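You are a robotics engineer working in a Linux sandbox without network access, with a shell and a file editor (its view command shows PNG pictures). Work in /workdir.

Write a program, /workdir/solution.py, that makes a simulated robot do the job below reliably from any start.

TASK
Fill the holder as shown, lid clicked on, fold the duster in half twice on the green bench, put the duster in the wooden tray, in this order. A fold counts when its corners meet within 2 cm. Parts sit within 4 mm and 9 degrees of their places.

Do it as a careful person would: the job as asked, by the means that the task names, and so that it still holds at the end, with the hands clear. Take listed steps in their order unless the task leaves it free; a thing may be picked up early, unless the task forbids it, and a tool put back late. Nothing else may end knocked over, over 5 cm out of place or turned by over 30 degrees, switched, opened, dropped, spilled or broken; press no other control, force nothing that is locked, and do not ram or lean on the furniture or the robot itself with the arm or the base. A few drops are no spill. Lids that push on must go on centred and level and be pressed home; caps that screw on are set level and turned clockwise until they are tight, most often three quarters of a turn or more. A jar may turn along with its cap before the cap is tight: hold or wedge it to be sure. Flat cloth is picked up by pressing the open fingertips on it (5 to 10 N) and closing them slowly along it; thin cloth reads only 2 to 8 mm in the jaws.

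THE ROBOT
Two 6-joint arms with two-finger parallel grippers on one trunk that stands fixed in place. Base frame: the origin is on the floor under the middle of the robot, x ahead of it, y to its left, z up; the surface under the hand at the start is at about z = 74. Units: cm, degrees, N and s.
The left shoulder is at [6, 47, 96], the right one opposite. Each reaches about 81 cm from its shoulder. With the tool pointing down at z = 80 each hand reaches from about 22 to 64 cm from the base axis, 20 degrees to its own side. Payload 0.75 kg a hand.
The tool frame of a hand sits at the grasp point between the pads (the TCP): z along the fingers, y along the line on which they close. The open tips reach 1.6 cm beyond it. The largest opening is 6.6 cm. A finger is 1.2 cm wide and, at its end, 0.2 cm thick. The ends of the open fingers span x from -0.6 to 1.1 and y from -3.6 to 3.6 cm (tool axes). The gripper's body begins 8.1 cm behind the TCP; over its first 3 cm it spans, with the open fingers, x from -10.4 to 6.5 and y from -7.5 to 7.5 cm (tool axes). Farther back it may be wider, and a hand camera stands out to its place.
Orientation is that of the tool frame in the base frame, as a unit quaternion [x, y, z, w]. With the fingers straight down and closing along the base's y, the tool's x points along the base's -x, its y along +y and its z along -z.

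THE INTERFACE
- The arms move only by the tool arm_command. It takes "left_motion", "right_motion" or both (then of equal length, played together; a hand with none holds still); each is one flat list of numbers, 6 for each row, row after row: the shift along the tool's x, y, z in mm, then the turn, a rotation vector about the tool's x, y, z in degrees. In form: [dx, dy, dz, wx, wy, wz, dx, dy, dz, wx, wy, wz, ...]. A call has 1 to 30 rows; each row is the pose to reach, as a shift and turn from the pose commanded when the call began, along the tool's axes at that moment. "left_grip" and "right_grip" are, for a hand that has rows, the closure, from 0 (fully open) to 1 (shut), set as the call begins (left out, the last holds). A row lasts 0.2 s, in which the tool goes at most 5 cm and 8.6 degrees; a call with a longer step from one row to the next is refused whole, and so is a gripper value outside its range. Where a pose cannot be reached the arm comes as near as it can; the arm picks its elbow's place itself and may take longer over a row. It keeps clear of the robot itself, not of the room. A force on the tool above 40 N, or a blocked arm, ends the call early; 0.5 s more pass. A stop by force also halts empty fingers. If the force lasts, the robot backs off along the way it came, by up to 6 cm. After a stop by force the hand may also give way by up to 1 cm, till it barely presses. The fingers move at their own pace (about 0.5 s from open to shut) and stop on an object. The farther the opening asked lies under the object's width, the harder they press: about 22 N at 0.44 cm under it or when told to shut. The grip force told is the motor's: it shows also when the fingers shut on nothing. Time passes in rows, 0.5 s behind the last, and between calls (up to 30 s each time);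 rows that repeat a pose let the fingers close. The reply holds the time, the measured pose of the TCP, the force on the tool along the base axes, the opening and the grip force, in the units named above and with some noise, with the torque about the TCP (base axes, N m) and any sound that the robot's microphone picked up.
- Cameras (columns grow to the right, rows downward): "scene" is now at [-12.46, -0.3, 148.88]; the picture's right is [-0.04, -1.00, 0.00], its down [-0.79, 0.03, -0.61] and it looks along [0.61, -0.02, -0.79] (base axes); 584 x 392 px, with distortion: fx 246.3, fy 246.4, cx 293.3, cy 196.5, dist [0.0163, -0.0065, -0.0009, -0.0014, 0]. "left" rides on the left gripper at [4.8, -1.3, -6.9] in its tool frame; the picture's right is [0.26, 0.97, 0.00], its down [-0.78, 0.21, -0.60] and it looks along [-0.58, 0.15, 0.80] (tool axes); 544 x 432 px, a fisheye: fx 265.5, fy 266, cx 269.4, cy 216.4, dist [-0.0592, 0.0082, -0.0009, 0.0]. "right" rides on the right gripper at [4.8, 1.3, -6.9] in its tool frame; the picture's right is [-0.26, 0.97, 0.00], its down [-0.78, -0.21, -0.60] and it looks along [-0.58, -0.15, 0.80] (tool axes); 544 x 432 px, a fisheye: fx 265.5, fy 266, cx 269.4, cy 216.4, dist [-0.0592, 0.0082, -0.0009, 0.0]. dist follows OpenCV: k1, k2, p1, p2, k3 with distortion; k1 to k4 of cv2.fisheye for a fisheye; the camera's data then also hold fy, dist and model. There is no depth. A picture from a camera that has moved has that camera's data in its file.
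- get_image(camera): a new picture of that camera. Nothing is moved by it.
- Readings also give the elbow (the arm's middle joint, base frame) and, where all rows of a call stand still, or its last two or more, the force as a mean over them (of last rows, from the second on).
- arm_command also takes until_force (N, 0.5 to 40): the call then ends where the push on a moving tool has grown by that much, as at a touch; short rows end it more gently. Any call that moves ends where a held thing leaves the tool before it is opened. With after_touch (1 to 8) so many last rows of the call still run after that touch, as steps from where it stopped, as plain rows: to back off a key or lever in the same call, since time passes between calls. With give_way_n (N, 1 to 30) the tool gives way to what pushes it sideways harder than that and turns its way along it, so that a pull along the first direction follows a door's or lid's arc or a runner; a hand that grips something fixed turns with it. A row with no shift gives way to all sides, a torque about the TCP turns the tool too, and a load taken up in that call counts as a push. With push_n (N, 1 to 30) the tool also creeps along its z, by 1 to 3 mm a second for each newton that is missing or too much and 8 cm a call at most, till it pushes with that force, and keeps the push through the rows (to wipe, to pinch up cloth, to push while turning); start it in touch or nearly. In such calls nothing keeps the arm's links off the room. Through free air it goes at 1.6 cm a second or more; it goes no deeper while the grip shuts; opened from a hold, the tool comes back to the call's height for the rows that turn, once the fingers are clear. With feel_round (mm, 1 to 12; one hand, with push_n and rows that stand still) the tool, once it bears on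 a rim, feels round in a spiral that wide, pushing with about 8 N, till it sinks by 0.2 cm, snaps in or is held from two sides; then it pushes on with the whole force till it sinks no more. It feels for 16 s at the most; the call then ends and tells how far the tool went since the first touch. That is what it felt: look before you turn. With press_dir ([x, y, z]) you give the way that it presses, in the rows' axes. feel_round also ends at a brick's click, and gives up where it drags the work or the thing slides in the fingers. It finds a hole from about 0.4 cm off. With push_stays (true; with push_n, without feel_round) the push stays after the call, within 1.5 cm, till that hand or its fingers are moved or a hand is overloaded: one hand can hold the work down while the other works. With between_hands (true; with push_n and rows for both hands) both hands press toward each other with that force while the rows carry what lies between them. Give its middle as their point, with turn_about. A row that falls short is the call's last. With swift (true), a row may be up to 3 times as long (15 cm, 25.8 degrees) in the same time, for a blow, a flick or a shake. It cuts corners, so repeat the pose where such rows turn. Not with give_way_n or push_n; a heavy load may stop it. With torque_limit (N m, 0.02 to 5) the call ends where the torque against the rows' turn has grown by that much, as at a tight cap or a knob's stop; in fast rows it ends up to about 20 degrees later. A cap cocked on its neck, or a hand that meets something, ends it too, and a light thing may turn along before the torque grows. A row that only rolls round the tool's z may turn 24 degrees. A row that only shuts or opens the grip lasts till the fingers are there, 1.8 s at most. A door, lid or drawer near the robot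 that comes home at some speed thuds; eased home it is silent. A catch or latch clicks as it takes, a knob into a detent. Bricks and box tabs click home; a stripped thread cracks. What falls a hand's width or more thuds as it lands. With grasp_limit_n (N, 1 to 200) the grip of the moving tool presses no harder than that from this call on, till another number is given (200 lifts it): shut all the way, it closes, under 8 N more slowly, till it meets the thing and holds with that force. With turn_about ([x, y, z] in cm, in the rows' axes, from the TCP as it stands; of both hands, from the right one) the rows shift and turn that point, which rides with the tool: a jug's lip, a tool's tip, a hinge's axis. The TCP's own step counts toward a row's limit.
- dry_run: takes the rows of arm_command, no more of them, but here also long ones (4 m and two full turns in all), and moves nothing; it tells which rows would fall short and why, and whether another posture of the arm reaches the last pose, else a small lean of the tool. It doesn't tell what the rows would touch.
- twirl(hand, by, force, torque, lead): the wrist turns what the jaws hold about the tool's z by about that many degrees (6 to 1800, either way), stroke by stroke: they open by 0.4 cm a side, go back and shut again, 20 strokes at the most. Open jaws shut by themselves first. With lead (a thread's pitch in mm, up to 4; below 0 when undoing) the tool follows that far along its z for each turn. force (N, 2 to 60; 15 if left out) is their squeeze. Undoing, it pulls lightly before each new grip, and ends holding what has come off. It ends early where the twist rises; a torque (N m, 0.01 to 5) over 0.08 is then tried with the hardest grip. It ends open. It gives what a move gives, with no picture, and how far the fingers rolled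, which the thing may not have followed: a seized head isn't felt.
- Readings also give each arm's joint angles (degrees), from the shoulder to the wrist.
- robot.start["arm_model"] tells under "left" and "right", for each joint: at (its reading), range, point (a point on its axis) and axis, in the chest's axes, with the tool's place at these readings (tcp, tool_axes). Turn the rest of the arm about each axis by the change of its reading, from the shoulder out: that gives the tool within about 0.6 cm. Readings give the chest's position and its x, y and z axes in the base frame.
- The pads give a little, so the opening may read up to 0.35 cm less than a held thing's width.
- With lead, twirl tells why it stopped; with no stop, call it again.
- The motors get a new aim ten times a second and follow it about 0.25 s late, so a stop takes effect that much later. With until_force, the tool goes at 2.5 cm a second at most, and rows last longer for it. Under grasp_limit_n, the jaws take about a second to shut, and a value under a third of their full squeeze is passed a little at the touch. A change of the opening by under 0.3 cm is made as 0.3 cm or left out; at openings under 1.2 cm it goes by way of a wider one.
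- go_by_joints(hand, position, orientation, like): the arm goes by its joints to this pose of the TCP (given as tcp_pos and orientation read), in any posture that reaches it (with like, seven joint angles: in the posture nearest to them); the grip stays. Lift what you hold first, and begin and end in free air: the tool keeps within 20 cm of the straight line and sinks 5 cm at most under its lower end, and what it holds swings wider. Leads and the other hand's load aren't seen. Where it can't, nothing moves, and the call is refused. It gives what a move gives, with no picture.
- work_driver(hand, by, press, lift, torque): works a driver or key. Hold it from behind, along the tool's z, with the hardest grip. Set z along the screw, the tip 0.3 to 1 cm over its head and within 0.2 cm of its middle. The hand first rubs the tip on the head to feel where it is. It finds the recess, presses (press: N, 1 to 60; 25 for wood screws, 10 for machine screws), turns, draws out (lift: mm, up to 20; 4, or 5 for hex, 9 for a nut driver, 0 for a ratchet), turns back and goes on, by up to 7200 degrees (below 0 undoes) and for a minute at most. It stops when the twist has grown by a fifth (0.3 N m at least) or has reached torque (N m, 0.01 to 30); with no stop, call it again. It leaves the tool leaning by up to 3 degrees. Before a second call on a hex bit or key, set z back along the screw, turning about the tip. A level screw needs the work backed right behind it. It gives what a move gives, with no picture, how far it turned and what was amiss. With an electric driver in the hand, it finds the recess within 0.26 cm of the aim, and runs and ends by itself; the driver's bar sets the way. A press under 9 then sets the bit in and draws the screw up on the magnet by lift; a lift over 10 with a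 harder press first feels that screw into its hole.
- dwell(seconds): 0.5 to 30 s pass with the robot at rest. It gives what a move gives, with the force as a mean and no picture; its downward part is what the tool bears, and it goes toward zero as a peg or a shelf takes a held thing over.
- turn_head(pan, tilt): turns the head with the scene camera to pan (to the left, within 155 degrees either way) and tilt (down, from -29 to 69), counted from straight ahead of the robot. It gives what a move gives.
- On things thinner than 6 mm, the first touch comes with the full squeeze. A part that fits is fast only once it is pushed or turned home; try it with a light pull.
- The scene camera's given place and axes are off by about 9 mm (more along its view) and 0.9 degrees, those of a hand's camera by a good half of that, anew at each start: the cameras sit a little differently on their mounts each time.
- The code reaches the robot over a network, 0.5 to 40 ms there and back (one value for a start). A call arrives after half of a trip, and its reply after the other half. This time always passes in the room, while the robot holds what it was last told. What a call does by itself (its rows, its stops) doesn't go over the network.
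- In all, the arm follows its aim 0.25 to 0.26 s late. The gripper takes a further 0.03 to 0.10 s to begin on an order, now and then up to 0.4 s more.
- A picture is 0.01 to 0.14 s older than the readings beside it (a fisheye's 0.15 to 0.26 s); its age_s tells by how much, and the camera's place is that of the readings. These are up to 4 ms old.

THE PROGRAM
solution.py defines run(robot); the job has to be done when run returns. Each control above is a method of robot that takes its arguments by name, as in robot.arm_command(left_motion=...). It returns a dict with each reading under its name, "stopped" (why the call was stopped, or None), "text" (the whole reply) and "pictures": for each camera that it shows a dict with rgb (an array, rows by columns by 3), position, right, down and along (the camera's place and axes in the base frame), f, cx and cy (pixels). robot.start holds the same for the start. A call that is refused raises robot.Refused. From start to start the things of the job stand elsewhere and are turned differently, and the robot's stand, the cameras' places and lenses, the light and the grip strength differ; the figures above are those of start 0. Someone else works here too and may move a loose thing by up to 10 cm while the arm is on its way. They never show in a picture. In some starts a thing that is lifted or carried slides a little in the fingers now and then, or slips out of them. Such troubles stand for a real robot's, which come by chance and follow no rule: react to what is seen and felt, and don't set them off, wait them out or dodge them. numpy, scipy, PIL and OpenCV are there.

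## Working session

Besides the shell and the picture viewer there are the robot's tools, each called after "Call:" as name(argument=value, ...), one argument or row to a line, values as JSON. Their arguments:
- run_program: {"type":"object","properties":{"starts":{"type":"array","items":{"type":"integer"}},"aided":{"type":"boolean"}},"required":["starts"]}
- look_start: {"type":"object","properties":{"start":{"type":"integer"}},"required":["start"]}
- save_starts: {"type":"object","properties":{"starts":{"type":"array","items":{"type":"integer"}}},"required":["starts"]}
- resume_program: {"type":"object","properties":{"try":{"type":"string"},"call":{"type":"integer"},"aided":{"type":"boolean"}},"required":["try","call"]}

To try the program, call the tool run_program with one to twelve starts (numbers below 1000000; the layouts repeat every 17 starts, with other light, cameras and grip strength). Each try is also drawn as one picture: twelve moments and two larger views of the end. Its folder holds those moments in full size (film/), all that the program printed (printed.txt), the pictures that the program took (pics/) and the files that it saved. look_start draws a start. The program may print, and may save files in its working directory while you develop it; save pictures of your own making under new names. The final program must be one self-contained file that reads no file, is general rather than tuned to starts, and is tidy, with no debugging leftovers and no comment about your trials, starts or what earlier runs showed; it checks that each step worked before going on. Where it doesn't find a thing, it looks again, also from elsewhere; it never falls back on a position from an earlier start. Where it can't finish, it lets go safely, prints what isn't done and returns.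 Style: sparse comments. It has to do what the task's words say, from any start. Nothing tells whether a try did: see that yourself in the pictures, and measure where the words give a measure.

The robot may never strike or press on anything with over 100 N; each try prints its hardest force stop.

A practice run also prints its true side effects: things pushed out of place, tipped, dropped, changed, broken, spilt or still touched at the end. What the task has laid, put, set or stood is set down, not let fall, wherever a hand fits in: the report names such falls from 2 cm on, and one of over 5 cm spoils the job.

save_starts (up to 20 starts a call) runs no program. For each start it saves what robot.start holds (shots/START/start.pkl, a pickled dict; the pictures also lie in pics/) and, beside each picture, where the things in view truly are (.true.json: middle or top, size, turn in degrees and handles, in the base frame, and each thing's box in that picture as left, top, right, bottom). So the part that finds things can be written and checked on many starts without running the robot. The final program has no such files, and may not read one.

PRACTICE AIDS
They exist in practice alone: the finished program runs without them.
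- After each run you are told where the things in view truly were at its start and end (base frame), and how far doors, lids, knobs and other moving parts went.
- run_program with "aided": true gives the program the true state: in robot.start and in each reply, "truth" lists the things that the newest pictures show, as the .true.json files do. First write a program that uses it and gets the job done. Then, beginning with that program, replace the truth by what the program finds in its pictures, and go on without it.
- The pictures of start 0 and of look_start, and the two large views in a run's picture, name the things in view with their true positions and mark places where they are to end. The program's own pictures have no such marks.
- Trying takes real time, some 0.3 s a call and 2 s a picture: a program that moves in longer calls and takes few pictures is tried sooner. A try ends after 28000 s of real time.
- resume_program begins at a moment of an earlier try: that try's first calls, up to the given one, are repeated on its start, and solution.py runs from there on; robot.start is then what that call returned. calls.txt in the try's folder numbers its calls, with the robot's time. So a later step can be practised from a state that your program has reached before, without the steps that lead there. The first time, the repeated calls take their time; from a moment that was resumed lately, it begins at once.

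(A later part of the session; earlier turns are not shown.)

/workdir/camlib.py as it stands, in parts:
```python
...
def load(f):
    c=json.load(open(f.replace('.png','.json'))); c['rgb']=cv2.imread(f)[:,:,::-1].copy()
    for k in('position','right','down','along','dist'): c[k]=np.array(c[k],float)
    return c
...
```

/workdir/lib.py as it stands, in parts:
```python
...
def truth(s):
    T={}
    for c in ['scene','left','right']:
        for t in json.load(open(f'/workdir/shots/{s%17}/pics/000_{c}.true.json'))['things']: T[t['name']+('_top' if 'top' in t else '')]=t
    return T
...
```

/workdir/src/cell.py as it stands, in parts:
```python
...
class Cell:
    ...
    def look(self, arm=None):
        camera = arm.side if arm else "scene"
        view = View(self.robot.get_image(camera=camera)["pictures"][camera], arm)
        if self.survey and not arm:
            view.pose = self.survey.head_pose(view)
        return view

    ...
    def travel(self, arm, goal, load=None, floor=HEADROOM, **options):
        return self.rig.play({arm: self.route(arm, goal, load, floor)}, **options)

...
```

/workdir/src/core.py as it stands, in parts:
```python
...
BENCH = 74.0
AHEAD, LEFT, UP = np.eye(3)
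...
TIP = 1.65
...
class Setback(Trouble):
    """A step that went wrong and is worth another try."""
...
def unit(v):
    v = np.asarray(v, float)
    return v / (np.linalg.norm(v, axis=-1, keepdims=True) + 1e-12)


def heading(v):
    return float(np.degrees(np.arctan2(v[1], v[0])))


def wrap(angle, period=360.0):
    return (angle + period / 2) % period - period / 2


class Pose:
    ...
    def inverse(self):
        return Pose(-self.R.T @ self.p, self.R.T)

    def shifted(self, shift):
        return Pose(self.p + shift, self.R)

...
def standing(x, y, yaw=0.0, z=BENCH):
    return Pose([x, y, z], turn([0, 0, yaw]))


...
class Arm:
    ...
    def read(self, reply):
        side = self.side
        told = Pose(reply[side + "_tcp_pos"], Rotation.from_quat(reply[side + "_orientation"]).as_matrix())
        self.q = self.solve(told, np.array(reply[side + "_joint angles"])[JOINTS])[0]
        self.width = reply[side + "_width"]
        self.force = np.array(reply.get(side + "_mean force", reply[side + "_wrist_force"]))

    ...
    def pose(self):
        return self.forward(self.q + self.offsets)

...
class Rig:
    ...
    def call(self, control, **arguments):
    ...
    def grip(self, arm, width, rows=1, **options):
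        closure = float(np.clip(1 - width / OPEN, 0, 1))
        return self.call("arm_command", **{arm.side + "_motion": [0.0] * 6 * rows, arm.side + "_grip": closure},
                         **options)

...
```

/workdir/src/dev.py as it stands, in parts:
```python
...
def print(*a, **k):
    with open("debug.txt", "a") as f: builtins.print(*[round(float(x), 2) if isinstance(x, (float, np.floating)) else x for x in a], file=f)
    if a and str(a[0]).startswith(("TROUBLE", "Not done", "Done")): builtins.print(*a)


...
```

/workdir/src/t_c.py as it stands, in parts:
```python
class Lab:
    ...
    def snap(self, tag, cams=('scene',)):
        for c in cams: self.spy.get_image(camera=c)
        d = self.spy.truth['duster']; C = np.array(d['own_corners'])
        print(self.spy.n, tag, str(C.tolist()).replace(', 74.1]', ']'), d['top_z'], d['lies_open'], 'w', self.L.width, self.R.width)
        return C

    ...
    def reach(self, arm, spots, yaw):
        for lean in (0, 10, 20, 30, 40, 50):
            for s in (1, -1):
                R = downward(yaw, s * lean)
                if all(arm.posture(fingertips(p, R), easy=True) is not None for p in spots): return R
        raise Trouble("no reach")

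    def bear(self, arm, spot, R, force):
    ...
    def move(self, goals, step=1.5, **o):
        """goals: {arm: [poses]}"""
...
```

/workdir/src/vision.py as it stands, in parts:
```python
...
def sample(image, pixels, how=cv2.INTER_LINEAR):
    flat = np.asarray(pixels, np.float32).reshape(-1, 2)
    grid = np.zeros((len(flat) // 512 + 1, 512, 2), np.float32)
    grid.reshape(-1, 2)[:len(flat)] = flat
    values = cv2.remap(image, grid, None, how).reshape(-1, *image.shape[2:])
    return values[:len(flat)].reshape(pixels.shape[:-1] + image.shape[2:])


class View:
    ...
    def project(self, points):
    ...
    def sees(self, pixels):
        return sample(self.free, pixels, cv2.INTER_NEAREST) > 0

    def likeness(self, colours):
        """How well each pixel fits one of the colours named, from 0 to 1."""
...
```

```bash
cd /workdir && cat src/fill.py
```

```text
# ---------------------------------------------------------------- filling the holder

FLOOR = 1.0
LID_SEAT = 3.2
CONTACT = np.array([0.3, 0.0, TIP - 0.4])
# How high above its foot each part is gripped, and the opening that this reads.
GRIPS = {"tin": (3.1, 5.1), "lid": (0.8, 5.6), "bottle": (4.8, 3.5), "brush": (7.3, 2.15),
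         "pale stick": (5.4, 1.5), "dark stick": (5.4, 1.5)}
LEANS = [0] + [sign * angle for angle in (12, 22, 30, 38, 45, 52, 60, 70, 90) for sign in (1, -1)]
OVERVIEW = [(-8, 0, 26, 0, -20), (-10, 12, 22, -20, -10), (-20, 0, 20, 0, 0), (-10, -12, 22, 20, -10)]


def opening(part, releasing=False):
    return min(OPEN, GRIPS[part.name][1] + (0.7 if releasing and part.symmetry else 1.8))


def grasp(part, pose, axes):
    """The tool pose that grips the part at pose, with the tool's axes given in the part's frame."""
    raised = max(0.0, 1.05 - part.radius) if is_lying(pose) else 0.0
    return (pose @ Pose(GRIPS[part.name][0] * UP - axes @ CONTACT, axes)).shifted(raised * UP)


def backed_off(part, tool, share=1.0):
    """The tool drawn back from its grip till it is clear of the part."""
    return tool.shifted(-share * (part.height - GRIPS[part.name][0] + 2.5) * tool.R[:, 2])


def holding(part, pose, rise):
    """The tool pose that holds the part at rise above pose."""
    return pose.shifted(rise * UP) @ part.held.inverse()


class Filler:
    def __init__(self, cell):
        self.cell, self.rig, self.arm = cell, cell.rig, cell.rig.left
        self.tin, self.lid = cell.parts[:2]
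        self.loose = list(cell.parts)
        self.views = []

    def seat(self, part, holder, entering=False):
        """The part's place; a stick enters tipped a little, which keeps the fingers off the brush."""
        if part is self.lid:
            return holder @ self.cell.holder.pose.inverse() @ self.tin.pose.shifted(LID_SEAT * UP)
        x, y, _ = Holder.sockets[part.name]
        return holder @ Pose([x, y, FLOOR], turn([3.0 if entering and part.symmetry else 0, 0, 0]))

    # ------------------------------------------------------------ planning

    def best_axes(self, part, pose, width, lean, liked):
        """The room left and the tool's axes in the part's frame, for the best grip at pose with this lean."""
        points, choices = hand_points(width), [(-9, -9, 0)]
        beneath = self.tin if part is self.lid and self.tin not in self.loose and pose.p[2] > BENCH + 3 else None
        for yaw in range(0, 360, 90 if part.symmetry else 10):
            tool = grasp(part, pose, downward(yaw, lean))
            clear = backed_off(part, tool)
            if abs(tool.R[2, 1]) > (0.25 if part.symmetry else 0.09) or tool.R[2, 2] > -0.3:
                continue
            if all(self.arm.posture(step, easy=True) is not None for step in (tool, tool.shifted(4 * UP), clear.at_height(HEADROOM))):
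                way = [tool, tool.shifted(3.5 * UP)] + line(tool, clear, 1.3) + line(clear, clear.at_height(HEADROOM), 2.0)
                room = min(self.cell.clearance(way, points, part, beneath), 4 * (tool(points)[:, 2].min() - BENCH) + 0.3)
                choices.append((min(room, 1.2) - abs(wrap(heading(tool.R[:, 1]) - 90 - liked)) / 300, room, yaw))
        _, room, yaw = max(choices)
        return room, downward(yaw, lean)

    def plan(self, part, start, goal):
        """The tool's axes for the grip and the part's spin at the goal, leaning no more than need be."""
        best, choice = 0.1, None
        for lean in LEANS:
            room, taking = self.best_axes(part, start, opening(part), lean, 40)
            if room > best:
                spare, leaving = self.best_axes(part, goal, opening(part, True), lean, heading(self.cell.holder.pose.R[:, 1]))
                if min(room, spare + 0.4) > best:
                    best, choice = min(room, spare + 0.4), (taking, Pose(R=leaving @ taking.T))
                    print("  plan", lean, spare, room, heading(-(start.R @ taking)[:, 0]), heading(-leaving[:, 0]))
            if best > 0.55:
                break
        return choice

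    def free_spots(self, part):
        """Places on the bare bench, well inside the arm's reach, the roomiest first."""
        spots = lattice((26, 60), self.cell.holder.pose.p[1] + np.array([-20, 25]), [BENCH], 2.0)
        spots = spots[np.abs(np.linalg.norm((spots - self.arm.shoulder)[:, :2], axis=1) - 43) < 9]
        around = spots[:, None] + 5 * ring(12)[0]
        green = np.max([sample(view.likeness("green"), view.project(around)) for view in self.views], 0).mean(1)
        room = np.min([body.depth_outside(body.pose.inverse()(spots + UP)) for body in self.cell.bodies(part)], 0)
        merit = np.minimum(room, 14) - 30 * (1 - green)
        for _ in range(3):
            if merit.max() > 3:
                spot = spots[merit.argmax()]
                merit[np.linalg.norm(spots - spot, axis=1) < 8] = 0
                yield spot

    def staging(self, part, seat):
        """A pose on the bench that the part can be brought to, and seated from, and the plan to bring it there."""
        spots = list(self.free_spots(part))
        goals = [Pose(spot) for spot in spots]
        if is_lying(part.pose):
            goals += [lying(part, spot, heading(self.arm.shoulder - spot) + yaw) for yaw in (0, 45, -45, 90, -90) for spot in spots]
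        for goal in goals:
            plan = self.plan(part, part.pose, goal)
            if plan and (any(self.plan(part, goal, Pose(spot)) for spot in spots) if is_lying(goal) else self.plan(part, goal, seat)):
                return goal, plan
        raise Setback(f"there is no room for the hand at the {part.name}")

    # ------------------------------------------------------------ seeing

    def find_parts(self, views):
        self.views = views
        for part in self.loose:
            part.pose = None
        for part in self.loose:
            self.cell.locate(part, views)

    def overview(self):
        return [self.cell.vantage(self.arm, self.cell.holder.pose.p + row[:3], *row[3:]) for row in OVERVIEW]

    def holder_in(self, view):
        """Where the holder is as this view has it."""
        cell, known = self.cell, self.cell.holder.pose
        fit = Fit(cell.holder, [view], known, [0.3] * 6, (6, 4, 2.5, 2), cell.bodies(cell.holder, cell.leaflet),
                  known.inverse()(view.pose.p))
        return fit.pose if fit.support > 0.5 else known

    def measure(self, part):
        """Takes a picture, and from it how the part lies in the fingers if that has changed."""
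        view = self.cell.look(self.arm)
        known, grip = view.tool @ part.held, part.held.inverse()(CONTACT)
        support = Fit(part, [view], known, [1e-3] * 6, (2,)).support
        if support < 0.75 * part.support:
            spread = [0.3] * 3 + [5] * 3
            fit = best_fit(Fit(part, [view], known, spread, reaches, pivot=grip) for reaches in ((8, 5, 3, 2, 2), (4, 3, 2, 2)))
            print("    refit", support, fit.support, fit.expected)
            if fit.support > max(support + 0.15, 0.5) or part.support > 1:
                part.held, part.support = view.tool.inverse() @ fit.pose, fit.support
        part.pose = view.tool @ part.held
        print("  measure %.2f" % support, "held", part.held.p, (part.pose.R[:2, 2] * 57.3), DEV(self, part))
        return view

    def sits(self, part, views):
        """Whether the views show the part in its place; if so, that is taken as its pose."""
        cell = self.cell
        seat = self.seat(part, self.holder_in(views[0]) if len(views) == 1 else cell.holder.pose)
        spread = [0.3, 0.3, 0.5, 3, 3, 4 if part.symmetry else 0.01]
        others = cell.bodies(part, cell.leaflet)
        fit = best_fit(Fit(part, views, seat, spread, reaches, others) for reaches in ((8, 5, 3, 2, 2), (3, 2, 2)))
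        miss = fit.pose.p - seat.p
        print("  seated", part.name, fit.support, miss, fit.pose.R[:2, 2] * 57.3, DEV(self, part))
        if fit.support < 0.45 or np.abs(miss).max() > 0.6 or fit.pose.R[2, 2] < 0.99:
            return False
        part.pose = self.seat(part, cell.holder.pose).shifted(np.clip(miss, -0.12, 0.12) * (1, 1, 0))
        return True

    # ------------------------------------------------------------ handling

    def check_hold(self, part, reply=None):
        part.last_seen = (self.arm.pose @ part.held).p
        if abs(self.arm.width - GRIPS[part.name][1]) > 0.35 or reply and reply["stopped"]:
            raise Setback(f"the {part.name} is not held as it should be")

    def let_go(self, part):
        arm = self.arm
        self.rig.grip(arm, max(opening(part, True), min(arm.width + 0.7, OPEN)))
        for goal in (backed_off(part, arm.pose), arm.pose.shifted(6 * UP + 2 * unit(arm.shoulder - arm.pose.p))):
            if arm.posture(goal, arm.q) is not None:
                return self.rig.go(arm, goal, step=1.5)

    def pick(self, part, axes, wary):
        cell, arm, rig = self.cell, self.arm, self.rig
        rig.grip(arm, opening(part))
        cell.travel(arm, backed_off(part, grasp(part, part.pose, axes)).at_height(HEADROOM))
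        for share in (0.85, 0.0, 0.0):
            view = cell.look(arm)
            others = [other for other in self.loose if other is not part and other.pose]
            part.pose = cell.refine(part, [view], part.pose)[1]
            if part.pose is None or wary and cell.missing(others, view):
                raise Setback("the parts no longer stand where they stood")
            goal = backed_off(part, grasp(part, part.pose, axes), share)
            if rig.go(arm, goal, within=0.15, step=1.5, until_force=12)["stopped"]:
                raise Setback(f"the hand met something on its way to the {part.name}")
        rig.grip(arm, 0, grasp_limit_n=20)
        part.held, part.support = arm.pose.inverse() @ part.pose, np.inf
        print("  width", arm.width, "held", part.held.p)
        self.check_hold(part)
        self.check_hold(part, rig.go(arm, arm.pose.shifted(1.5 * UP), step=1.0))
        self.measure(part)

    def lower(self, part, pose):
        """Lowers the part toward pose till it touches, and tells how far above it that is."""
        # The lid is only laid on here; it is pressed home with the fingertips.
        rise = 0.2 if part is self.lid and pose.p[2] > BENCH + 3 else -0.4
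        self.rig.go(self.arm, holding(part, pose, rise), step=0.15, until_force=6)
        self.check_hold(part)
        return (self.arm.pose @ part.held).p[2] - pose.p[2]

    def set_down(self, part, pose):
        self.check_hold(part, self.cell.travel(self.arm, holding(part, pose, 2.0), part, 0))
        self.measure(part)
        self.check_hold(part, self.rig.go(self.arm, holding(part, pose, 1.0), within=0.2))
        self.lower(part, pose)
        self.let_go(part)

    def insert(self, part, spin):
        cell, arm, rig = self.cell, self.arm, self.rig
        depth = self.tin.height - LID_SEAT if part is self.lid else Holder.height - FLOOR

        def see_seat():
            return self.seat(part, self.holder_in(self.measure(part)), True) @ spin

        self.check_hold(part, cell.travel(arm, holding(part, self.seat(part, cell.holder.pose, True) @ spin, depth + 2.0), part, 0))
        for attempt in range(4):
            seat = see_seat()
            for tries in range(8):
                self.check_hold(part, rig.go(arm, holding(part, seat, depth + 0.45)))
                seat = see_seat()
                miss = part.pose.p - seat.p
                print("    off", miss)
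                if np.hypot(*miss[:2]) < 0.1 + 0.015 * tries and miss[2] < depth + 0.75:
                    break
            if self.lower(part, seat) > 0.45:
                rig.push(arm, 6, 5, feel_round=4)
                print("  felt", (arm.pose @ part.held).p - seat.p, arm.force)
            if see_seat().p[2] + 0.45 > part.pose.p[2]:
                return self.let_go(part)
            rig.go(arm, arm.pose.shifted(1.2 * UP))
        raise Setback(f"the {part.name} does not go in")

    def press_lid(self):
        arm, rig = self.arm, self.rig
        R = arm.pose.R
        touch = Pose(self.lid.pose.p + self.lid.height * UP - R @ (CONTACT[0], 0, TIP), R)
        rig.grip(arm, 0)
        rig.go(arm, touch.shifted(1.2 * UP), within=0.2)
        early, rig.heard = rig.heard, ""
        rig.go(arm, touch.shifted(-0.6 * UP), step=0.15, until_force=6)
        for force in (14, 22, 30):
            rig.push(arm, force, 10)
            print("  pushed", force, arm.force, arm.pose.p - touch.p, DEV(self, self.lid))
            if "snap" in rig.heard:
                break
        rig.go(arm, touch.shifted(3.0 * UP), step=1.0)
        if "snap" not in early + rig.heard:
            raise Setback("the lid has not clicked on")

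    def install(self, part, wary):
        if part.pose is None:
            raise Setback(f"the {part.name} is not to be seen")
        seat = self.seat(part, self.cell.holder.pose, True)
        plan = None if is_lying(part.pose) else self.plan(part, part.pose, seat)
        if not plan:
            goal, (axes, spin) = self.staging(part, seat)
            print("  staging", goal.p, goal.R[:, 2])
            self.pick(part, axes, wary)
            self.set_down(part, goal @ spin)
            raise Setback(f"the {part.name} has to be taken anew")
        self.pick(part, plan[0], wary)
        self.rig.heard = ""
        self.insert(part, plan[1])
        if not self.sits(part, [self.cell.look(self.arm)]):
            raise Setback(f"the {part.name} is not in its place")
        if part is self.lid:
            self.press_lid()

    def fill(self):
        cell, arm = self.cell, self.arm
        self.find_parts(cell.calibrate(arm, cell.holder, OVERVIEW + [(-2, -4, 17, 80, 0), (-4, 4, 17, -60, 0)]))
        setbacks = 0
        while self.loose:
            part = self.loose[0]
            print(part.name, "#", cell.robot.n)
            try:
                self.install(part, setbacks == 0)
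                self.loose.remove(part)
                setbacks = 0
            except Setback as setback:
                print("  SETBACK", setback, "#", cell.robot.n, arm.width)
                setbacks += 1
                if setbacks > 7:
                    raise
                if arm.pose.p[2] < HEADROOM - 1:
                    self.let_go(part)
                self.rig.grip(arm, OPEN)
                part.pose = None
                self.find_parts(self.overview())
        views = self.overview()
        for part in cell.parts:
            self.sits(part, views)
```

```bash
cd /workdir && cat src/cloth.py src/t_c.py src/e5.py src/dev.py src/t_fill.py src/t_cal.py mk.sh mx.sh show.py
```

```text
# ---------------------------------------------------------------- the duster

GRID = lattice((15, 90), (-75, 45), [0.0], 0.25)
MAP_SHAPE = (len(np.unique(GRID[:, 1])), len(np.unique(GRID[:, 0])))
FINGERTIP = np.array([0.3, 0.0, TIP])
STIFFNESS = 700.0


class Outline:
    """The duster's border as one view shows it, taken as lying at the height z."""

    def __init__(self, view, z=BENCH + 0.15):
        pixels = view.project(GRID + z * UP)
        seen = view.sees(pixels).reshape(MAP_SHAPE)
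        tones = sample(view.tones, pixels).reshape(*MAP_SHAPE, 3)
        sure = seen & (sample(view.likeness("yellow"), pixels).reshape(MAP_SHAPE) > 0.5) & (tones[..., 1] > 0.45)
        if sure.sum() < 800:
            raise Trouble("the duster is not to be seen")
        own = np.median(tones[sure], 0)
        mask = seen & (tones[..., 1] > 0.45 * own[1]) & (tones[..., 0] < own[0] + 0.12)
        mask = cv2.morphologyEx(mask.astype(np.uint8), cv2.MORPH_OPEN, np.ones((3, 3), np.uint8))
        contour = max(cv2.findContours(mask, cv2.RETR_EXTERNAL, cv2.CHAIN_APPROX_NONE)[0], key=cv2.contourArea)[:, 0]
        self.points = GRID.reshape(*MAP_SHAPE, 3)[contour[:, 1], contour[:, 0]] + BENCH * UP
        flat = self.points[:, :2].astype(np.float32)
        self.area = cv2.contourArea(flat)
        centre, _, angle = cv2.minAreaRect(flat)
        frame = standing(*centre, wrap(angle, 90))
        local = frame.inverse()(self.points)
        # Near left, near right, far right, far left.
        self.corners = self.points[[np.argmax(local @ (x, y, 0)) for x, y in ((-1, 1), (-1, -1), (1, -1), (1, 1))]]

    def crossing(self, origin, way):
        """Where a ray from a point inside leaves the border."""
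        rays = self.points - origin
        near = np.abs(np.cross(rays, way)[:, 2]) < 0.7
        return origin + way * np.median((rays @ way)[near & (rays @ way > 0)])


def fingertips(spot, R):
    return Pose(spot - R @ FINGERTIP, R)


class Lab:
    def __init__(self, robot):
        self.spy = Spy(robot); self.cell = load_state(self.spy); self.rig = self.cell.rig; self.L, self.R = self.rig.arms

    def snap(self, tag, cams=('scene',)):
        for c in cams: self.spy.get_image(camera=c)
        d = self.spy.truth['duster']; C = np.array(d['own_corners'])
        print(self.spy.n, tag, str(C.tolist()).replace(', 74.1]', ']'), d['top_z'], d['lies_open'], 'w', self.L.width, self.R.width)
        return C

    def outline(self):
        o = Outline(self.cell.look()); print(self.spy.n, 'outline', o.corners[:, :2].round(1).tolist(), o.area); self.snap('true', ())
        return o

    def reach(self, arm, spots, yaw):
        for lean in (0, 10, 20, 30, 40, 50):
            for s in (1, -1):
                R = downward(yaw, s * lean)
                if all(arm.posture(fingertips(p, R), easy=True) is not None for p in spots): return R
        raise Trouble("no reach")

    def bear(self, arm, spot, R, force):
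        rig = self.rig
        g = fingertips(np.array([spot[0], spot[1], BENCH]), R)
        rig.go(arm, g.shifted(1.2 * UP), within=0.2)
        goal, trim, extra = g.shifted(0.2 * UP), np.zeros(6), 1.0
        for i in range(6):
            q = arm.posture(goal, arm.q)
            pose, axes, pts = arm.chain(q)
            lever = np.cross(axes, pose.p - pts) @ -UP
            load = lever * force / STIFFNESS + DEAD_BAND * np.clip(lever / 8, -1, 1)
            lifted = arm.posture(goal.shifted(0.3 * UP), q) - DEAD_BAND * np.clip(lever / 8, -1, 1)
            rig.aim(arm, [lifted + trim] * (2 if i else 0) + [q + load * extra * s + trim for s in (0.5, 0.8, 1, 1, 1)])
            tilt = np.degrees(np.arcsin(arm.pose.R[2, 1] - R[2, 1]))
            print('   bear', arm.pose.p - g.p, 'tilt', tilt, 'F', arm.force, 'trim', trim[3:5])
            if arm.force[2] > 0.6 * force and arm.force[2] < 1.6 * force and abs(tilt) < 0.2: break
            goal = goal.at_height(arm.pose.p[2])
            if arm.force[2] < 0.6 * force: extra += 0.2
            if arm.force[2] > 1.6 * force: extra -= 0.2
            gain = np.cross(axes, R[:, 1])[:, 2] * (0, 0, 0, 1, 1, 0)
            trim -= 0.8 * tilt * gain / (gain @ gain)
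        return g

    def pinch(self, grips, opening=4.5, force=7, tag='', limit=30):
        rig = self.rig
        for arm, spot, R in grips:
            g = fingertips(np.array([spot[0], spot[1], BENCH]), R)
            rig.grip(arm, opening)
            self.cell.travel(arm, g.shifted(3 * UP), floor=0 if arm.pose.p[2] < 82 else 84)
            self.bear(arm, spot, R, force)
        arms = [g[0] for g in grips]
        self.snap('borne', [a.side for a in arms])
        rig.call('arm_command', grasp_limit_n=limit, **{a.side + '_motion': [0.] * 6 for a in arms}, **{a.side + '_grip': 1.0 for a in arms})
        for arm in arms: print(' shut', arm.pose(FINGERTIP), arm.force, arm.width, 'tilt', np.degrees(np.arcsin(arm.pose.R[2, 1])))
        self.snap('pinched' + tag, [a.side for a in arms])
        return all(arm.width > 0.1 for arm in arms)

    def move(self, goals, step=1.5, **o):
        """goals: {arm: [poses]}"""
        paths = {a: [] for a in goals}; last = {a: a.pose for a in goals}
        for i in range(len(next(iter(goals.values())))):
            n = max(len(line(last[a], goals[a][i], step)) for a in goals)
            for a in goals:
                paths[a] += [last[a].toward(goals[a][i], (k + 1) / n) for k in range(n)]; last[a] = goals[a][i]
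        return self.rig.play({a: a.joint_path(p) for a, p in paths.items()}, **o)


def run(robot):
    lab = Lab(robot)
    try:
        exp(lab, lab.L, lab.R, lab.rig)
    except Trouble as e:
        print("TROUBLE", e)
    finally:
        lab.spy.save()


def fold1(lab, L, R, rig, cy=-2):
    o = lab.outline(); C = o.corners
    ml, mr = (C[0] + C[3]) / 2, (C[1] + C[2]) / 2
    u = unit(ml - mr); yaw = heading(u); mid = (ml + mr) / 2
    pl, pr = o.crossing(mid, u) - 2.2 * u, o.crossing(mid, -u) + 2.2 * u
    half = np.linalg.norm(pl - pr) / 2
    ends = lambda x, z, s: np.array([x, cy + s * half, BENCH + z])
    RL = lab.reach(L, [pl, pl + 18 * UP, ends(52, 17, 1), ends(32, 0, 1)], yaw - 180); RR = lab.reach(R, [pr, pr + 18 * UP, ends(52, 17, -1), ends(32, 0, -1)], yaw)
    print(RL[:, 2], RR[:, 2], pl, pr)
    if not lab.pinch([(L, pl, RL), (R, pr, RR)]): raise Trouble('no pinch')
    lab.move({a: [a.pose.shifted(18 * UP)] for a in (L, R)}); lab.snap('up18')
    back = turn([0, 0, 90 - yaw])
    def to(*pts): lab.move({L: [fingertips(ends(x, z, 1), back @ RL) for x, z in pts], R: [fingertips(ends(x, z, -1), back @ RR) for x, z in pts]})
    to((52, 17), (50, 15), (42, 9), (31, 1.0)); lab.snap('laid', ())
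    rig.call('arm_command', left_motion=[0.] * 6, right_motion=[0.] * 6, left_grip=0.5, right_grip=0.5)
    lab.move({a: [a.pose.shifted(8 * UP)] for a in (L, R)})
    lab.cell.park(L, R)


def fold2(lab, L, R, rig):
    o = lab.outline(); C = o.corners
    mn, mf = (C[0] + C[1]) / 2, (C[2] + C[3]) / 2
    u = unit(mf - mn); yaw = heading(u); mid = (mn + mf) / 2
    p = (o.crossing(mid, u) + o.crossing(mid, -u)) / 2
    P = lambda y, z: np.array([p[0] - 1, p[1] + y, BENCH + z])
    Rm = lab.reach(R, [p, P(0, 18)], yaw); print(p, Rm[:, 2])
    if not lab.pinch([(R, p, Rm)]): raise Trouble('no pinch')
    def to(*pts): lab.move({R: [fingertips(P(y, z), Rm) for y, z in pts]})
    to((0, 8)); lab.snap('up8', ('scene', 'right'))
    to((0, 18)); lab.snap('up18', ('scene', 'right'))
    to((-3, 15), (-10, 9)); lab.snap('half', ('scene',))
    to((-18, 1.2)); lab.snap('laid', ('scene',))
    rig.grip(R, 3.3); lab.move({R: [R.pose.shifted(8 * UP)]}); lab.snap('clear', ('right',))
    lab.cell.park(R); lab.outline()


def exp(lab, L, R, rig):
    fold1(lab, L, R, rig)
    dump_state(lab.cell, 'f1.pkl')
    fold2(lab, L, R, rig)
    dump_state(lab.cell, 'f2.pkl')


# ---- development only
import pickle, time
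np.set_printoptions(precision=2, suppress=True, linewidth=200)


class Spy:
    def __init__(self, robot):
        self._r = robot; self.start = robot.start; self.Refused = robot.Refused
        self.state = None; self.log = []; self.truth = {}; self.n = 0; self.note(robot.start)

    def note(self, r):
        for t in r.get("truth") or []:
            self.truth[t["name"] + ("_top" if "top" in t else "")] = t

    def __getattr__(self, name):
        def f(**kw):
            r = getattr(self._r, name)(**kw); self.n += 1
            self.note(r)
            self.log.append((name, kw, {k: v for k, v in r.items() if k != "text"}))
            extra = {k: v for k, v in r.items() if v is not None and not k.startswith(("stops so far", "stopped in", "left_", "right_", "chest", "head", "left j", "right j")) and k not in ("t", "text", "truth", "pictures", "taken")}
            if extra: print("   #%d" % self.n, str(extra).replace("the force on the tool changed by as much as was asked", "touch").split("; the commanded")[0].replace("{'stopped': ", ""), extra.get("heard", ""))
            return r
        return f

    def save(self):
        pickle.dump(dict(start=self.start, log=self.log, state=self.state), open("log.pkl", "wb"))


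import builtins
def print(*a, **k):
    with open("debug.txt", "a") as f: builtins.print(*[round(float(x), 2) if isinstance(x, (float, np.floating)) else x for x in a], file=f)
    if a and str(a[0]).startswith(("TROUBLE", "Not done", "Done")): builtins.print(*a)


NAMES = {'tin': 'polish tin', 'lid': 'red lid', 'bottle': 'lemon oil bottle', 'brush': 'round wax brush', 'pale stick': 'pale filler stick', 'dark stick': 'dark filler stick'}


def DEV(f, part):
    T = f.cell.robot.truth
    if NAMES[part.name] not in T or "green bench_top" not in T: return "#%d" % f.cell.robot.n
    t = T[NAMES[part.name]]; b = T["green bench_top"]["top"]
    x, y, _ = Holder.sockets.get(part.name, Holder.sockets["tin"])
    return "#%d true %s tilt %s" % (f.cell.robot.n, np.array(t["centre"]) - [b[0] - 10 + x, b[1] + 34 + y, 74 + part.height / 2], t.get("tilt"))


def dump_state(cell, name="state.pkl"):
    P = lambda p: None if p is None else (p.p, p.R)
    r = cell.rig.call("dwell", seconds=0.5)
    pickle.dump(dict(start=cell.robot.start, t=r["t"], key=r["left_tcp_pos"] + r["right_tcp_pos"], n=cell.robot.n, x=cell.survey.x,
                     arms=[(a.offsets, P(a.eye), a.lag) for a in cell.rig.arms],
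                     bodies=[P(b.pose) for b in (cell.holder, cell.tray, cell.leaflet, *cell.parts)]), open(name, "wb"))
    builtins.print("state", name, cell.robot.n)


def load_state(spy, S=None):
    import glob
    now = spy.start
    if S is None:
        all = [pickle.load(open(f, "rb")) for f in glob.glob("/workdir/states/*.pkl")]
        S = min(all, key=lambda S: abs(S["t"] - now["t"]) + np.abs(np.array(S["key"]) - (now["left_tcp_pos"] + now["right_tcp_pos"])).sum())
    spy.start = S["start"]; spy.state = S
    cell = Cell(spy)
    cell.survey = Survey(cell.rig.arms); cell.survey.x = S["x"]
    for a, (o, e, lag) in zip(cell.rig.arms, S["arms"]):
        a.offsets, a.eye, a.lag = o, Pose(*e), lag
        a.read(now)
    for b, p in zip((cell.holder, cell.tray, cell.leaflet, *cell.parts), S["bodies"]):
        b.pose = p and Pose(*p)
    spy.start = now
    return cell


def run(robot):
    spy = Spy(robot)
    try:
        cell = Cell(spy)
        cell.take_stock()
        cell.calibrate(cell.rig.right, cell.tray, [(-4,0,26,0,-10),(-4,10,22,-40,0),(-4,-10,22,40,0),(0,4,20,-90,0),(-16,0,16,0,15),(-8,18,18,-70,10)])
        cell.park(cell.rig.right)
        Filler(cell).fill()
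        cell.park(cell.rig.left)
        dump_state(cell)
    except Trouble as e:
        print("TROUBLE", e)
    finally:
        spy.save()


def run(robot):
    spy = Spy(robot)
    try:
        cell = Cell(spy); L, R = cell.rig.arms
        cell.take_stock()
        def cal(*a):
            try: return cell.calibrate(*a)
            except Trouble as e: print(e)
        cal(R, cell.tray, [(-4,0,26,0,-10),(-4,10,22,-40,0),(-4,-10,22,40,0),(0,4,20,-90,0),(-16,0,16,0,15),(-4,18,16,-80,20)])
        cal(R, cell.holder, [(-8, -24, 16, 80, 25), (-16, -20, 18, 50, 25)])
        cell.park(R)
        cal(L, cell.holder, OVERVIEW + [(-2, -4, 17, 80, 0), (-4, 4, 17, -60, 0)])
        cal(L, cell.tray, [(-8, 30, 18, -80, 25)])
        cell.park(L)
        cell.look()
    except Trouble as e:
        print("TROUBLE", e)
    finally:
        spy.save()
cd /workdir/src; cat core.py vision.py survey.py cell.py fill.py $(ls cloth.py 2>/dev/null) dev.py $1.py > ../solution.py; cd ..; python -c "import solution"
cd /workdir/src; cat core.py vision.py survey.py cell.py fill.py $(ls cloth.py 2>/dev/null) dev.py t_c.py $1.py > ../solution.py; cd ..; python -c "import solution"
import sys,pickle,cv2,numpy as np
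# show.py rundir cols scale n1 n2 ...  (call numbers of get_image; ranges a-b; optional camera filter cam=left)
d=sys.argv[1];cols=int(sys.argv[2]);sc=float(sys.argv[3]);L=pickle.load(open(d+'/log.pkl','rb'))['log']
ns=[];cam=None
for a in sys.argv[4:]:
    if a.startswith('cam='): cam=a[4:].split(',')
    elif '-' in a: x,y=a.split('-');ns+=range(int(x),min(int(y),len(L))+1)
    else: ns.append(int(a))
o=[]
for n in ns:
    for c,p in L[n-1][2].get('pictures',{}).items():
        if cam and c not in cam: continue
        im=p['rgb'][:,:,::-1]
        if c=='scene': im=cv2.resize(im[80:296,130:402],None,fx=2,fy=2,interpolation=2)
        im=cv2.resize(im,None,fx=sc,fy=sc,interpolation=3 if sc<1 else 2);cv2.putText(im,f'{n} {c}',(3,14),0,.5,(255,255,0),1);o.append(im)
while len(o)%cols:o.append(o[0]*0)
cv2.imwrite('pics/a.png',np.vstack([np.hstack(o[i:i+cols]) for i in range(0,len(o),cols)]))
```

View /workdir/start0/pics/000_scene.png

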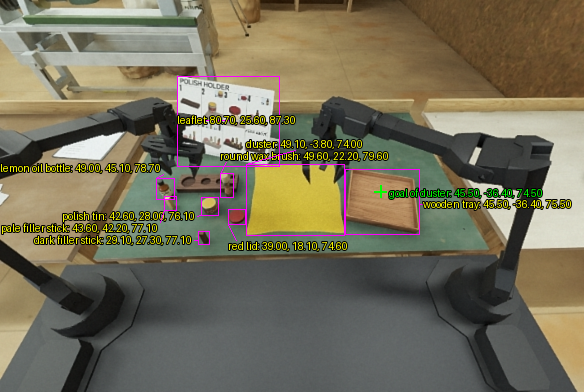

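```bash
cd /workdir && python - <<'E'
import json,glob,numpy as np
for s in range(17):
    T=json.load(open(glob.glob(f'shots/{s}/pics/*scene*.true.json')[0] if glob.glob(f'shots/{s}/pics/*scene*.true.json') else glob.glob(f'shots/{s}/*scene*.true.json')[0]))
    if isinstance(T,dict): T=T.get('things',T)
    D={t['name']:t for t in T}
    if s==0: print(D['duster']); print(D['wooden tray']); print([t for t in T if 'goal' in t['name']])
    d=D['duster'];t=D['wooden tray']
    print(s,d['centre'][:2],d.get('turn'),np.array(d['own_corners'])[:,:2].round(0).tolist(),'tray',t['centre'][:2],t.get('turn'))
E
cat runs/026_start14/debug.txt | cut -c1-220
```

```text
{'name': 'duster', 'centre': [49.1, -3.8, 74.0], 'corners': [[65.7, -21.0, 74.1], [65.8, 13.4, 74.1], [31.6, 14.1, 74.1], [31.5, -20.2, 74.1]], 'top_z': 74.4, 'own_corners': [[31.6, 14.1, 74.1], [31.5, -20.2, 74.1], [65.7, -21.0, 74.1], [65.8, 13.4, 74.1]], 'lies_open': 1.0, 'box': [246, 164, 344, 235]}
{'name': 'wooden tray', 'centre': [45.5, -36.4, 75.5], 'size': [25.0, 25.0, 3.0], 'yaw': -105.0, 'tilt': 0, 'foot_top_z': [74.0, 77.0], 'box': [345, 169, 419, 234]}
[]
0 [49.1, -3.8] None [[32.0, 14.0], [32.0, -20.0], [66.0, -21.0], [66.0, 13.0]] tray [45.5, -36.4] None
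1 outline [[30.0, 14.0], [29.0, -19.5], [62.8, -21.0], [63.5, 12.5]] 1153.66
1 true [[29.7, 14.9], [29.4, -19.5], [63.5, -20.3], [63.8, 14.0]] 74.2 1.0 w 2.2 6.59
[ 0.  0. -1.] [ 0.  0. -1.] [46.69 10.8  74.  ] [ 45.91 -19.06  74.  ]
   bear [-0.05  0.09  0.15] tilt -0.2 F [-0.82  0.29  5.84] trim [0. 0.]
   bear [-0.01 -0.07  0.15] tilt 0.05 F [0.33 0.12 8.71] trim [0. 0.]
15 borne [[29.7, 14.9], [29.4, -19.5], [63.5, -20.3], [63.7, 14.0]] 74.2 1.0 w 4.5 4.5
 shut [46.6  10.87 74.15] [-0.67  0.04  5.39] 0.21 tilt -0.37
 shut [ 45.89 -19.03  74.15] [0.57 1.   8.66] 0.23 tilt -0.2
18 pinched [[31.6, 14.2], [33.7, -20.1], [61.1, -20.3], [61.3, 14.1]] 76.0 0.87 w 0.21 0.23
20 up18 [[44.9, 14.1, 77.2], [43.5, -19.9, 79.2], [45.6, -20.1, 77.2], [46.2, 14.1, 77.1]] 93.5 0.12 w 0.21 0.23
21 laid [[45.4, 15.5], [42.2, -18.8], [46.3, -18.3], [46.1, 16.1, 74.2]] 76.7 0.5 w 0.21 0.23
27 outline [[31.8, 14.2], [28.5, -18.0], [45.5, -19.0], [46.2, 14.5]] 582.91
27 true [[45.4, 15.5], [42.3, -18.8], [46.3, -18.3], [46.1, 16.1, 74.2]] 75.6 0.56 w 3.31 3.33
[38.12 -2.07 74.  ] [ 0.  0. -1.]
   bear [-0.07  0.01  0.28] tilt 0.05 F [-0.86 -1.17  8.05] trim [0. 0.]
35 borne [[45.4, 15.5], [42.3, -18.8], [46.3, -18.3], [46.1, 16.1, 74.2]] 75.6 0.56 w 3.31 4.52
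 shut [38.04 -2.09 74.28] [-1.3  -1.2   6.47] 0.86 tilt -0.18
37 pinched [[44.2, 14.3], [41.5, -17.5], [45.4, -16.9], [44.8, 14.9, 74.2]] 77.5 0.49 w 3.31 0.86
40 up8 [[45.1, 10.2], [41.1, -13.6], [44.9, -12.6], [45.9, 10.5, 74.2]] 83.5 0.38 w 3.31 0.3
43 up18 [[44.7, -0.9, 76.3], [37.4, -5.6, 75.6], [41.4, -3.7, 75.3], [43.3, 1.1, 75.3]] 93.6 0.1 w 3.31 0.3
45 half [[44.1, -3.5], [37.3, -6.8], [41.9, -4.5], [42.3, 1.7]] 85.9 0.18 w 3.31 0.3
47 laid [[44.9, -6.9], [38.0, -7.8, 74.9], [39.8, -6.0], [44.4, -3.6]] 77.6 0.23 w 3.31 0.3
50 clear [[44.9, -6.9, 74.2], [37.9, -7.7, 74.9], [39.8, -5.9], [44.4, -3.6]] 77.4 0.25 w 3.31 3.31
52 outline [[29.2, -6.0], [28.8, -21.5], [43.5, -21.0], [44.2, -5.2]] 246.25
52 true [[44.9, -6.9, 74.2], [37.9, -7.7, 74.9], [39.8, -5.9], [44.4, -3.6]] 77.4 0.25 w 3.31 3.31Traceback (most recent call last):
  File "<stdin>", line 8, in <module>
KeyError: 'centre'
```

```bash
cd /workdir && python show.py runs/026_start14 4 0.7 1-60 && ls runs/026_start14
```

```text
calls.txt
debug.txt
f1.pkl
f2.pkl
film
film.png
log.pkl
pics
printed.txt
solution.py
```

```bash
cd /workdir && python - <<'E'
import json,glob,numpy as np
for s in range(17):
    T=json.load(open(glob.glob(f'shots/{s}/pics/*scene*.true.json')[0] if glob.glob(f'shots/{s}/pics/*scene*.true.json') else glob.glob(f'shots/{s}/*scene*.true.json')[0]))
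    if isinstance(T,dict): T=T.get('things',T)
    D={t['name']:t for t in T}
    d=D['duster'];t=D['wooden tray'];h=[v for k,v in D.items() if 'holder' in k]
    print(s,np.array(d['own_corners'])[:,:2].round(0).astype(int).tolist(),'tray',(t.get('centre') or t.get('top'))[:2],t.get('yaw'),'holder',h and (h[0].get('centre') or h[0].get('top'))[:2])
E
```

```text
0 [[32, 14], [32, -20], [66, -21], [66, 13]] tray [45.5, -36.4] -105.0 holder []
1 [[38, 13], [38, -22], [72, -22], [72, 13]] tray [57.9, -45.8] -88.0 holder []
2 [[39, 8], [40, -26], [74, -26], [73, 8]] tray [47.2, -46.2] -80.0 holder []
3 [[21, 17], [24, -17], [58, -14], [55, 20]] tray [47.4, -35.8] -75.0 holder []
4 [[27, 12], [26, -22], [60, -24], [61, 11]] tray [55.1, -39.1] -94.0 holder []
5 [[32, -1], [32, -35], [66, -36], [66, -2]] tray [45.8, -51.6] -97.0 holder []
6 [[33, 14], [31, -20], [65, -22], [67, 12]] tray [52.8, -41.4] -63.0 holder []
7 [[30, 7], [26, -27], [60, -32], [64, 3]] tray [41.0, -50.3] -83.0 holder []
8 [[30, 13], [30, -21], [64, -22], [65, 12]] tray [55.9, -43.3] -63.0 holder []
9 [[26, 13], [28, -21], [62, -19], [60, 15]] tray [55.9, -44.2] -75.0 holder []
10 [[31, 8], [28, -26], [62, -30], [65, 5]] tray [47.5, -51.8] -89.0 holder []
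11 [[25, 20], [24, -14], [59, -15], [59, 19]] tray [51.3, -38.0] -67.0 holder []
12 [[23, 18], [22, -17], [56, -18], [57, 16]] tray [51.3, -44.4] -96.0 holder []
13 [[27, 24], [25, -11], [59, -13], [61, 21]] tray [48.6, -33.5] -78.0 holder []
14 [[30, 15], [29, -20], [64, -20], [64, 14]] tray [44.2, -36.3] -78.0 holder []
15 [[32, 9], [31, -25], [65, -26], [66, 7]] tray [56.8, -42.1] -72.0 holder []
16 [[30, 10], [29, -24], [64, -25], [64, 9]] tray [50.7, -43.2] -99.0 holder []
```

View /workdir/pics/a.png

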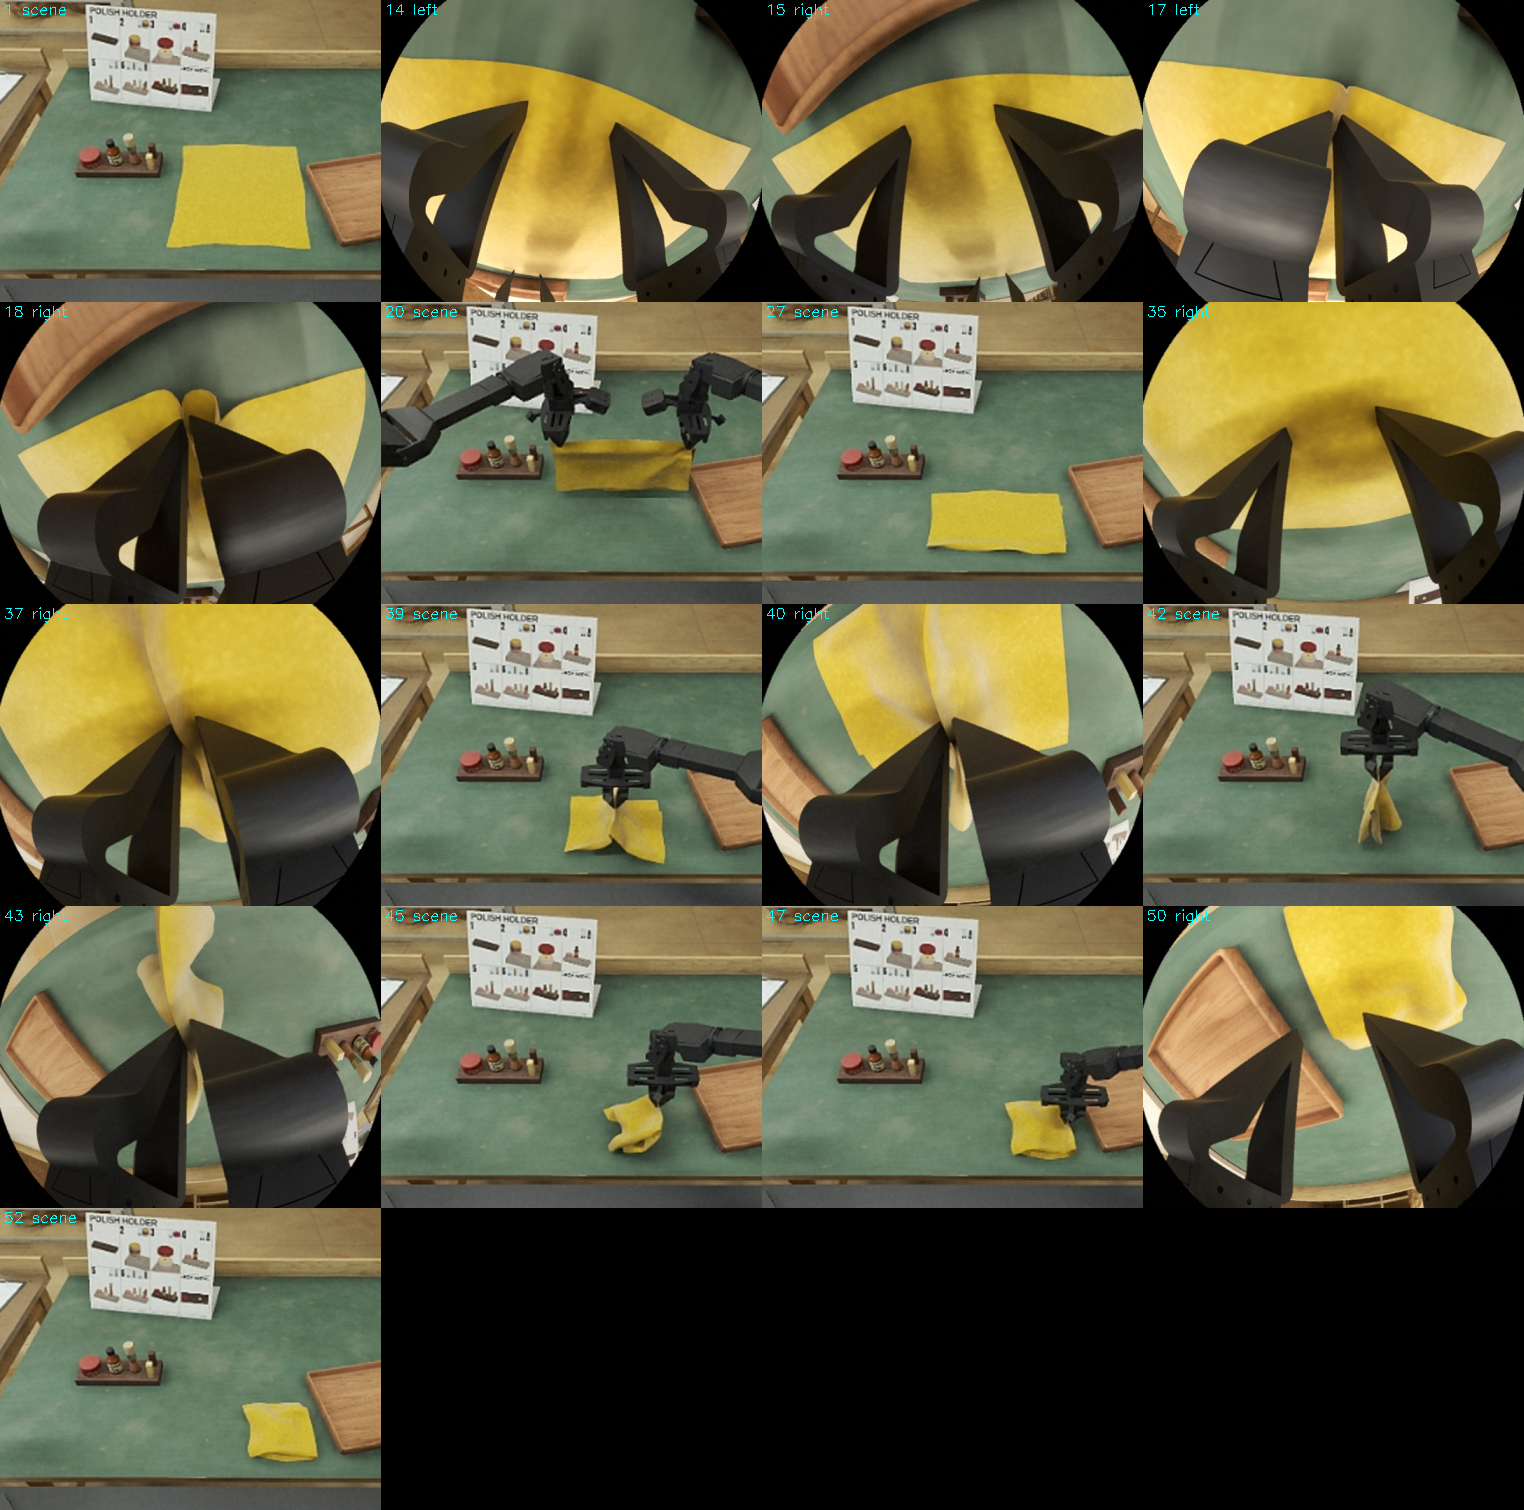

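```bash
cd /workdir && cat > src/cloth.py <<'E'


# ---------------------------------------------------------------- the duster

FINGERTIP = np.array([0.3, 0.0, TIP])
STIFFNESS = 700.0


class Outline:
    """The duster's border as one view shows it, taken as lying at the height z."""

    def __init__(self, view, z=BENCH + 0.15):
        spacing = 0.125 if view.arm else 0.25
        xs, ys = np.arange(12, 90, spacing), np.arange(-72, 42, spacing)
        grid = np.dstack([*np.meshgrid(xs, ys), np.full((len(ys), len(xs)), z)])
        pixels = view.project(grid)
        seen, tones = view.sees(pixels), sample(view.tones, pixels)
        sure = seen & (sample(view.likeness("yellow"), pixels) > 0.5) & (tones[..., 1] > 0.45)
        if sure.sum() * spacing ** 2 < 40:
            raise Setback("the duster is not to be seen")
        own = np.median(tones[sure], 0)
        mask = seen & (tones[..., 1] > 0.35 * own[1]) & (tones[..., 0] < own[0] + 0.12)
        mask = cv2.morphologyEx(mask.astype(np.uint8), cv2.MORPH_OPEN, np.ones((3, 3), np.uint8))
        contours = cv2.findContours(mask, cv2.RETR_EXTERNAL, cv2.CHAIN_APPROX_NONE)[0]
        areas = np.array([cv2.contourArea(contour) for contour in contours]) * spacing ** 2
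        columns, rows = np.vstack([c for c, area in zip(contours, areas) if area > (8 if view.arm else areas.max() - 1)])[:, 0].T
        self.points = grid[rows, columns] * (1, 1, 0) + BENCH * UP
        self.clear = cv2.erode(seen.astype(np.uint8), np.ones((7, 7), np.uint8))[rows, columns] > 0
        self.area = areas.max()
        centre, _, angle = cv2.minAreaRect(self.points[:, :2].astype(np.float32))
        local = standing(*centre, wrap(angle, 90)).inverse()(self.points)
        # Near left, near right, far right, far left.
        self.corners = self.points[[np.argmax(local @ (x, y, 0)) for x, y in ((-1, 1), (-1, -1), (1, -1), (1, 1))]]

    def corner(self, guess, way, reach=5.0):
        """The border's farthest point along way, near guess; None where it is hidden."""
        near = np.flatnonzero(np.linalg.norm(self.points - guess, axis=1) < reach)
        if len(near):
            best = near[np.argmax(self.points[near] @ way)]
            if self.clear[best] and np.linalg.norm(self.points[best] - guess) < reach - 0.3:
                return self.points[best]

    def crossing(self, origin, way):
        """Where a ray from a point inside leaves the border; None where that is hidden."""
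        rays = self.points - origin
        near = self.clear & (np.abs(np.cross(rays, way)[:, 2]) < 2.5) & (rays @ way > 0)
        return origin + way * np.median((rays @ way)[near]) if near.any() else None


def fingertips(spot, R):
    return Pose(spot - R @ FINGERTIP, R)
E
cat > src/e6.py <<'E'


def measure(lab, arm, pair, out):
    o = Outline(lab.cell.look(arm)); u = unit(pair[1] - pair[0])
    c = [o.corner(pair[0], out - u), o.corner(pair[1], out + u)]
    tip = arm.pose(FINGERTIP)
    return o, c, [None if p is None else round(float(abs((p - tip) @ u)), 2) for p in c]


def trial(lab, L, R, rig, offs, opening, force=7, limit=30):
    o = Outline(lab.cell.look()); C = o.corners; T0 = np.array(lab.spy.truth['duster']['own_corners'])
    pairs = {L: C[[0, 3]], R: C[[1, 2]]}; mid = C.mean(0); grips = []; info = {}
    for arm, off in zip((L, R), offs):
        pair = pairs[arm]; out = unit(pair.mean(0) - mid); u = unit(pair[1] - pair[0])
        spot = pair.mean(0) - 2.5 * out
        Rm = lab.reach(arm, [spot, spot + 18 * UP], heading(-out))
        rig.grip(arm, opening); lab.cell.travel(arm, fingertips(spot + 9 * UP, Rm), floor=84)
        oo, c, d = measure(lab, arm, pair, out)
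        m = (c[0] + c[1]) / 2; u = unit(c[1] - c[0]); out = unit(np.cross(u, UP) * np.sign(np.cross(u, UP) @ out))
        spot = oo.crossing(m - 3 * out, out) - 2.3 * out + off * u
        Rm = lab.reach(arm, [spot, spot + 18 * UP], heading(-out))
        print(arm.side, 'corners', c[0][:2], c[1][:2], 'len', np.linalg.norm(c[1] - c[0]), 'head', pair[:, :2].ravel(), 'spot', spot[:2])
        lab.bear(arm, spot, Rm, force); info[arm] = (np.array(c), out, u)
    for arm in (L, R): print(arm.side, 'borne', measure(lab, arm, *info[arm][:2])[2], 'off', (arm.pose(FINGERTIP) - info[arm][0].mean(0)) @ info[arm][2], arm.width)
    rig.call('arm_command', grasp_limit_n=limit, left_motion=[0.] * 6, right_motion=[0.] * 6, left_grip=1.0, right_grip=1.0)
    def rep(tag, inn):
        s = []
        for arm in (L, R):
            c, out, u = info[arm]; s += [measure(lab, arm, c + np.outer((inn, -inn), u), out)[2], arm.width]
        lab.cell.look(); T = np.array(lab.spy.truth['duster']['own_corners']); D = (T - T0)[:, 0]
        print(lab.spy.n, tag, *s, 'true take-up L %.1f %.1f R %.1f %.1f' % (D[0], -D[3], D[1], -D[2]))
    rep('pinched', 2.5)
    lab.move({a: [a.pose.shifted(6 * UP)] for a in (L, R)}); rep('up6', 6)
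    return info


def exp(lab, L, R, rig):
    trial(lab, L, R, rig, (0, 0), 4.5)
    lab.move({a: [a.pose.shifted(12 * UP)] for a in (L, R)}); lab.snap('up18')
E
sed -i 's/^def run(robot):/def run(robot):/' src/e5.py; python - <<'E'
s=open('/workdir/src/e5.py').read()
i=s.index('def fold1')
open('/workdir/src/t_c.py','a').write(s[:i].rstrip()+'\n')
open('/workdir/src/e5.py','w').write('\n\n'+s[i:])
E
sh mx.sh e6
```

```text
(no output)
```

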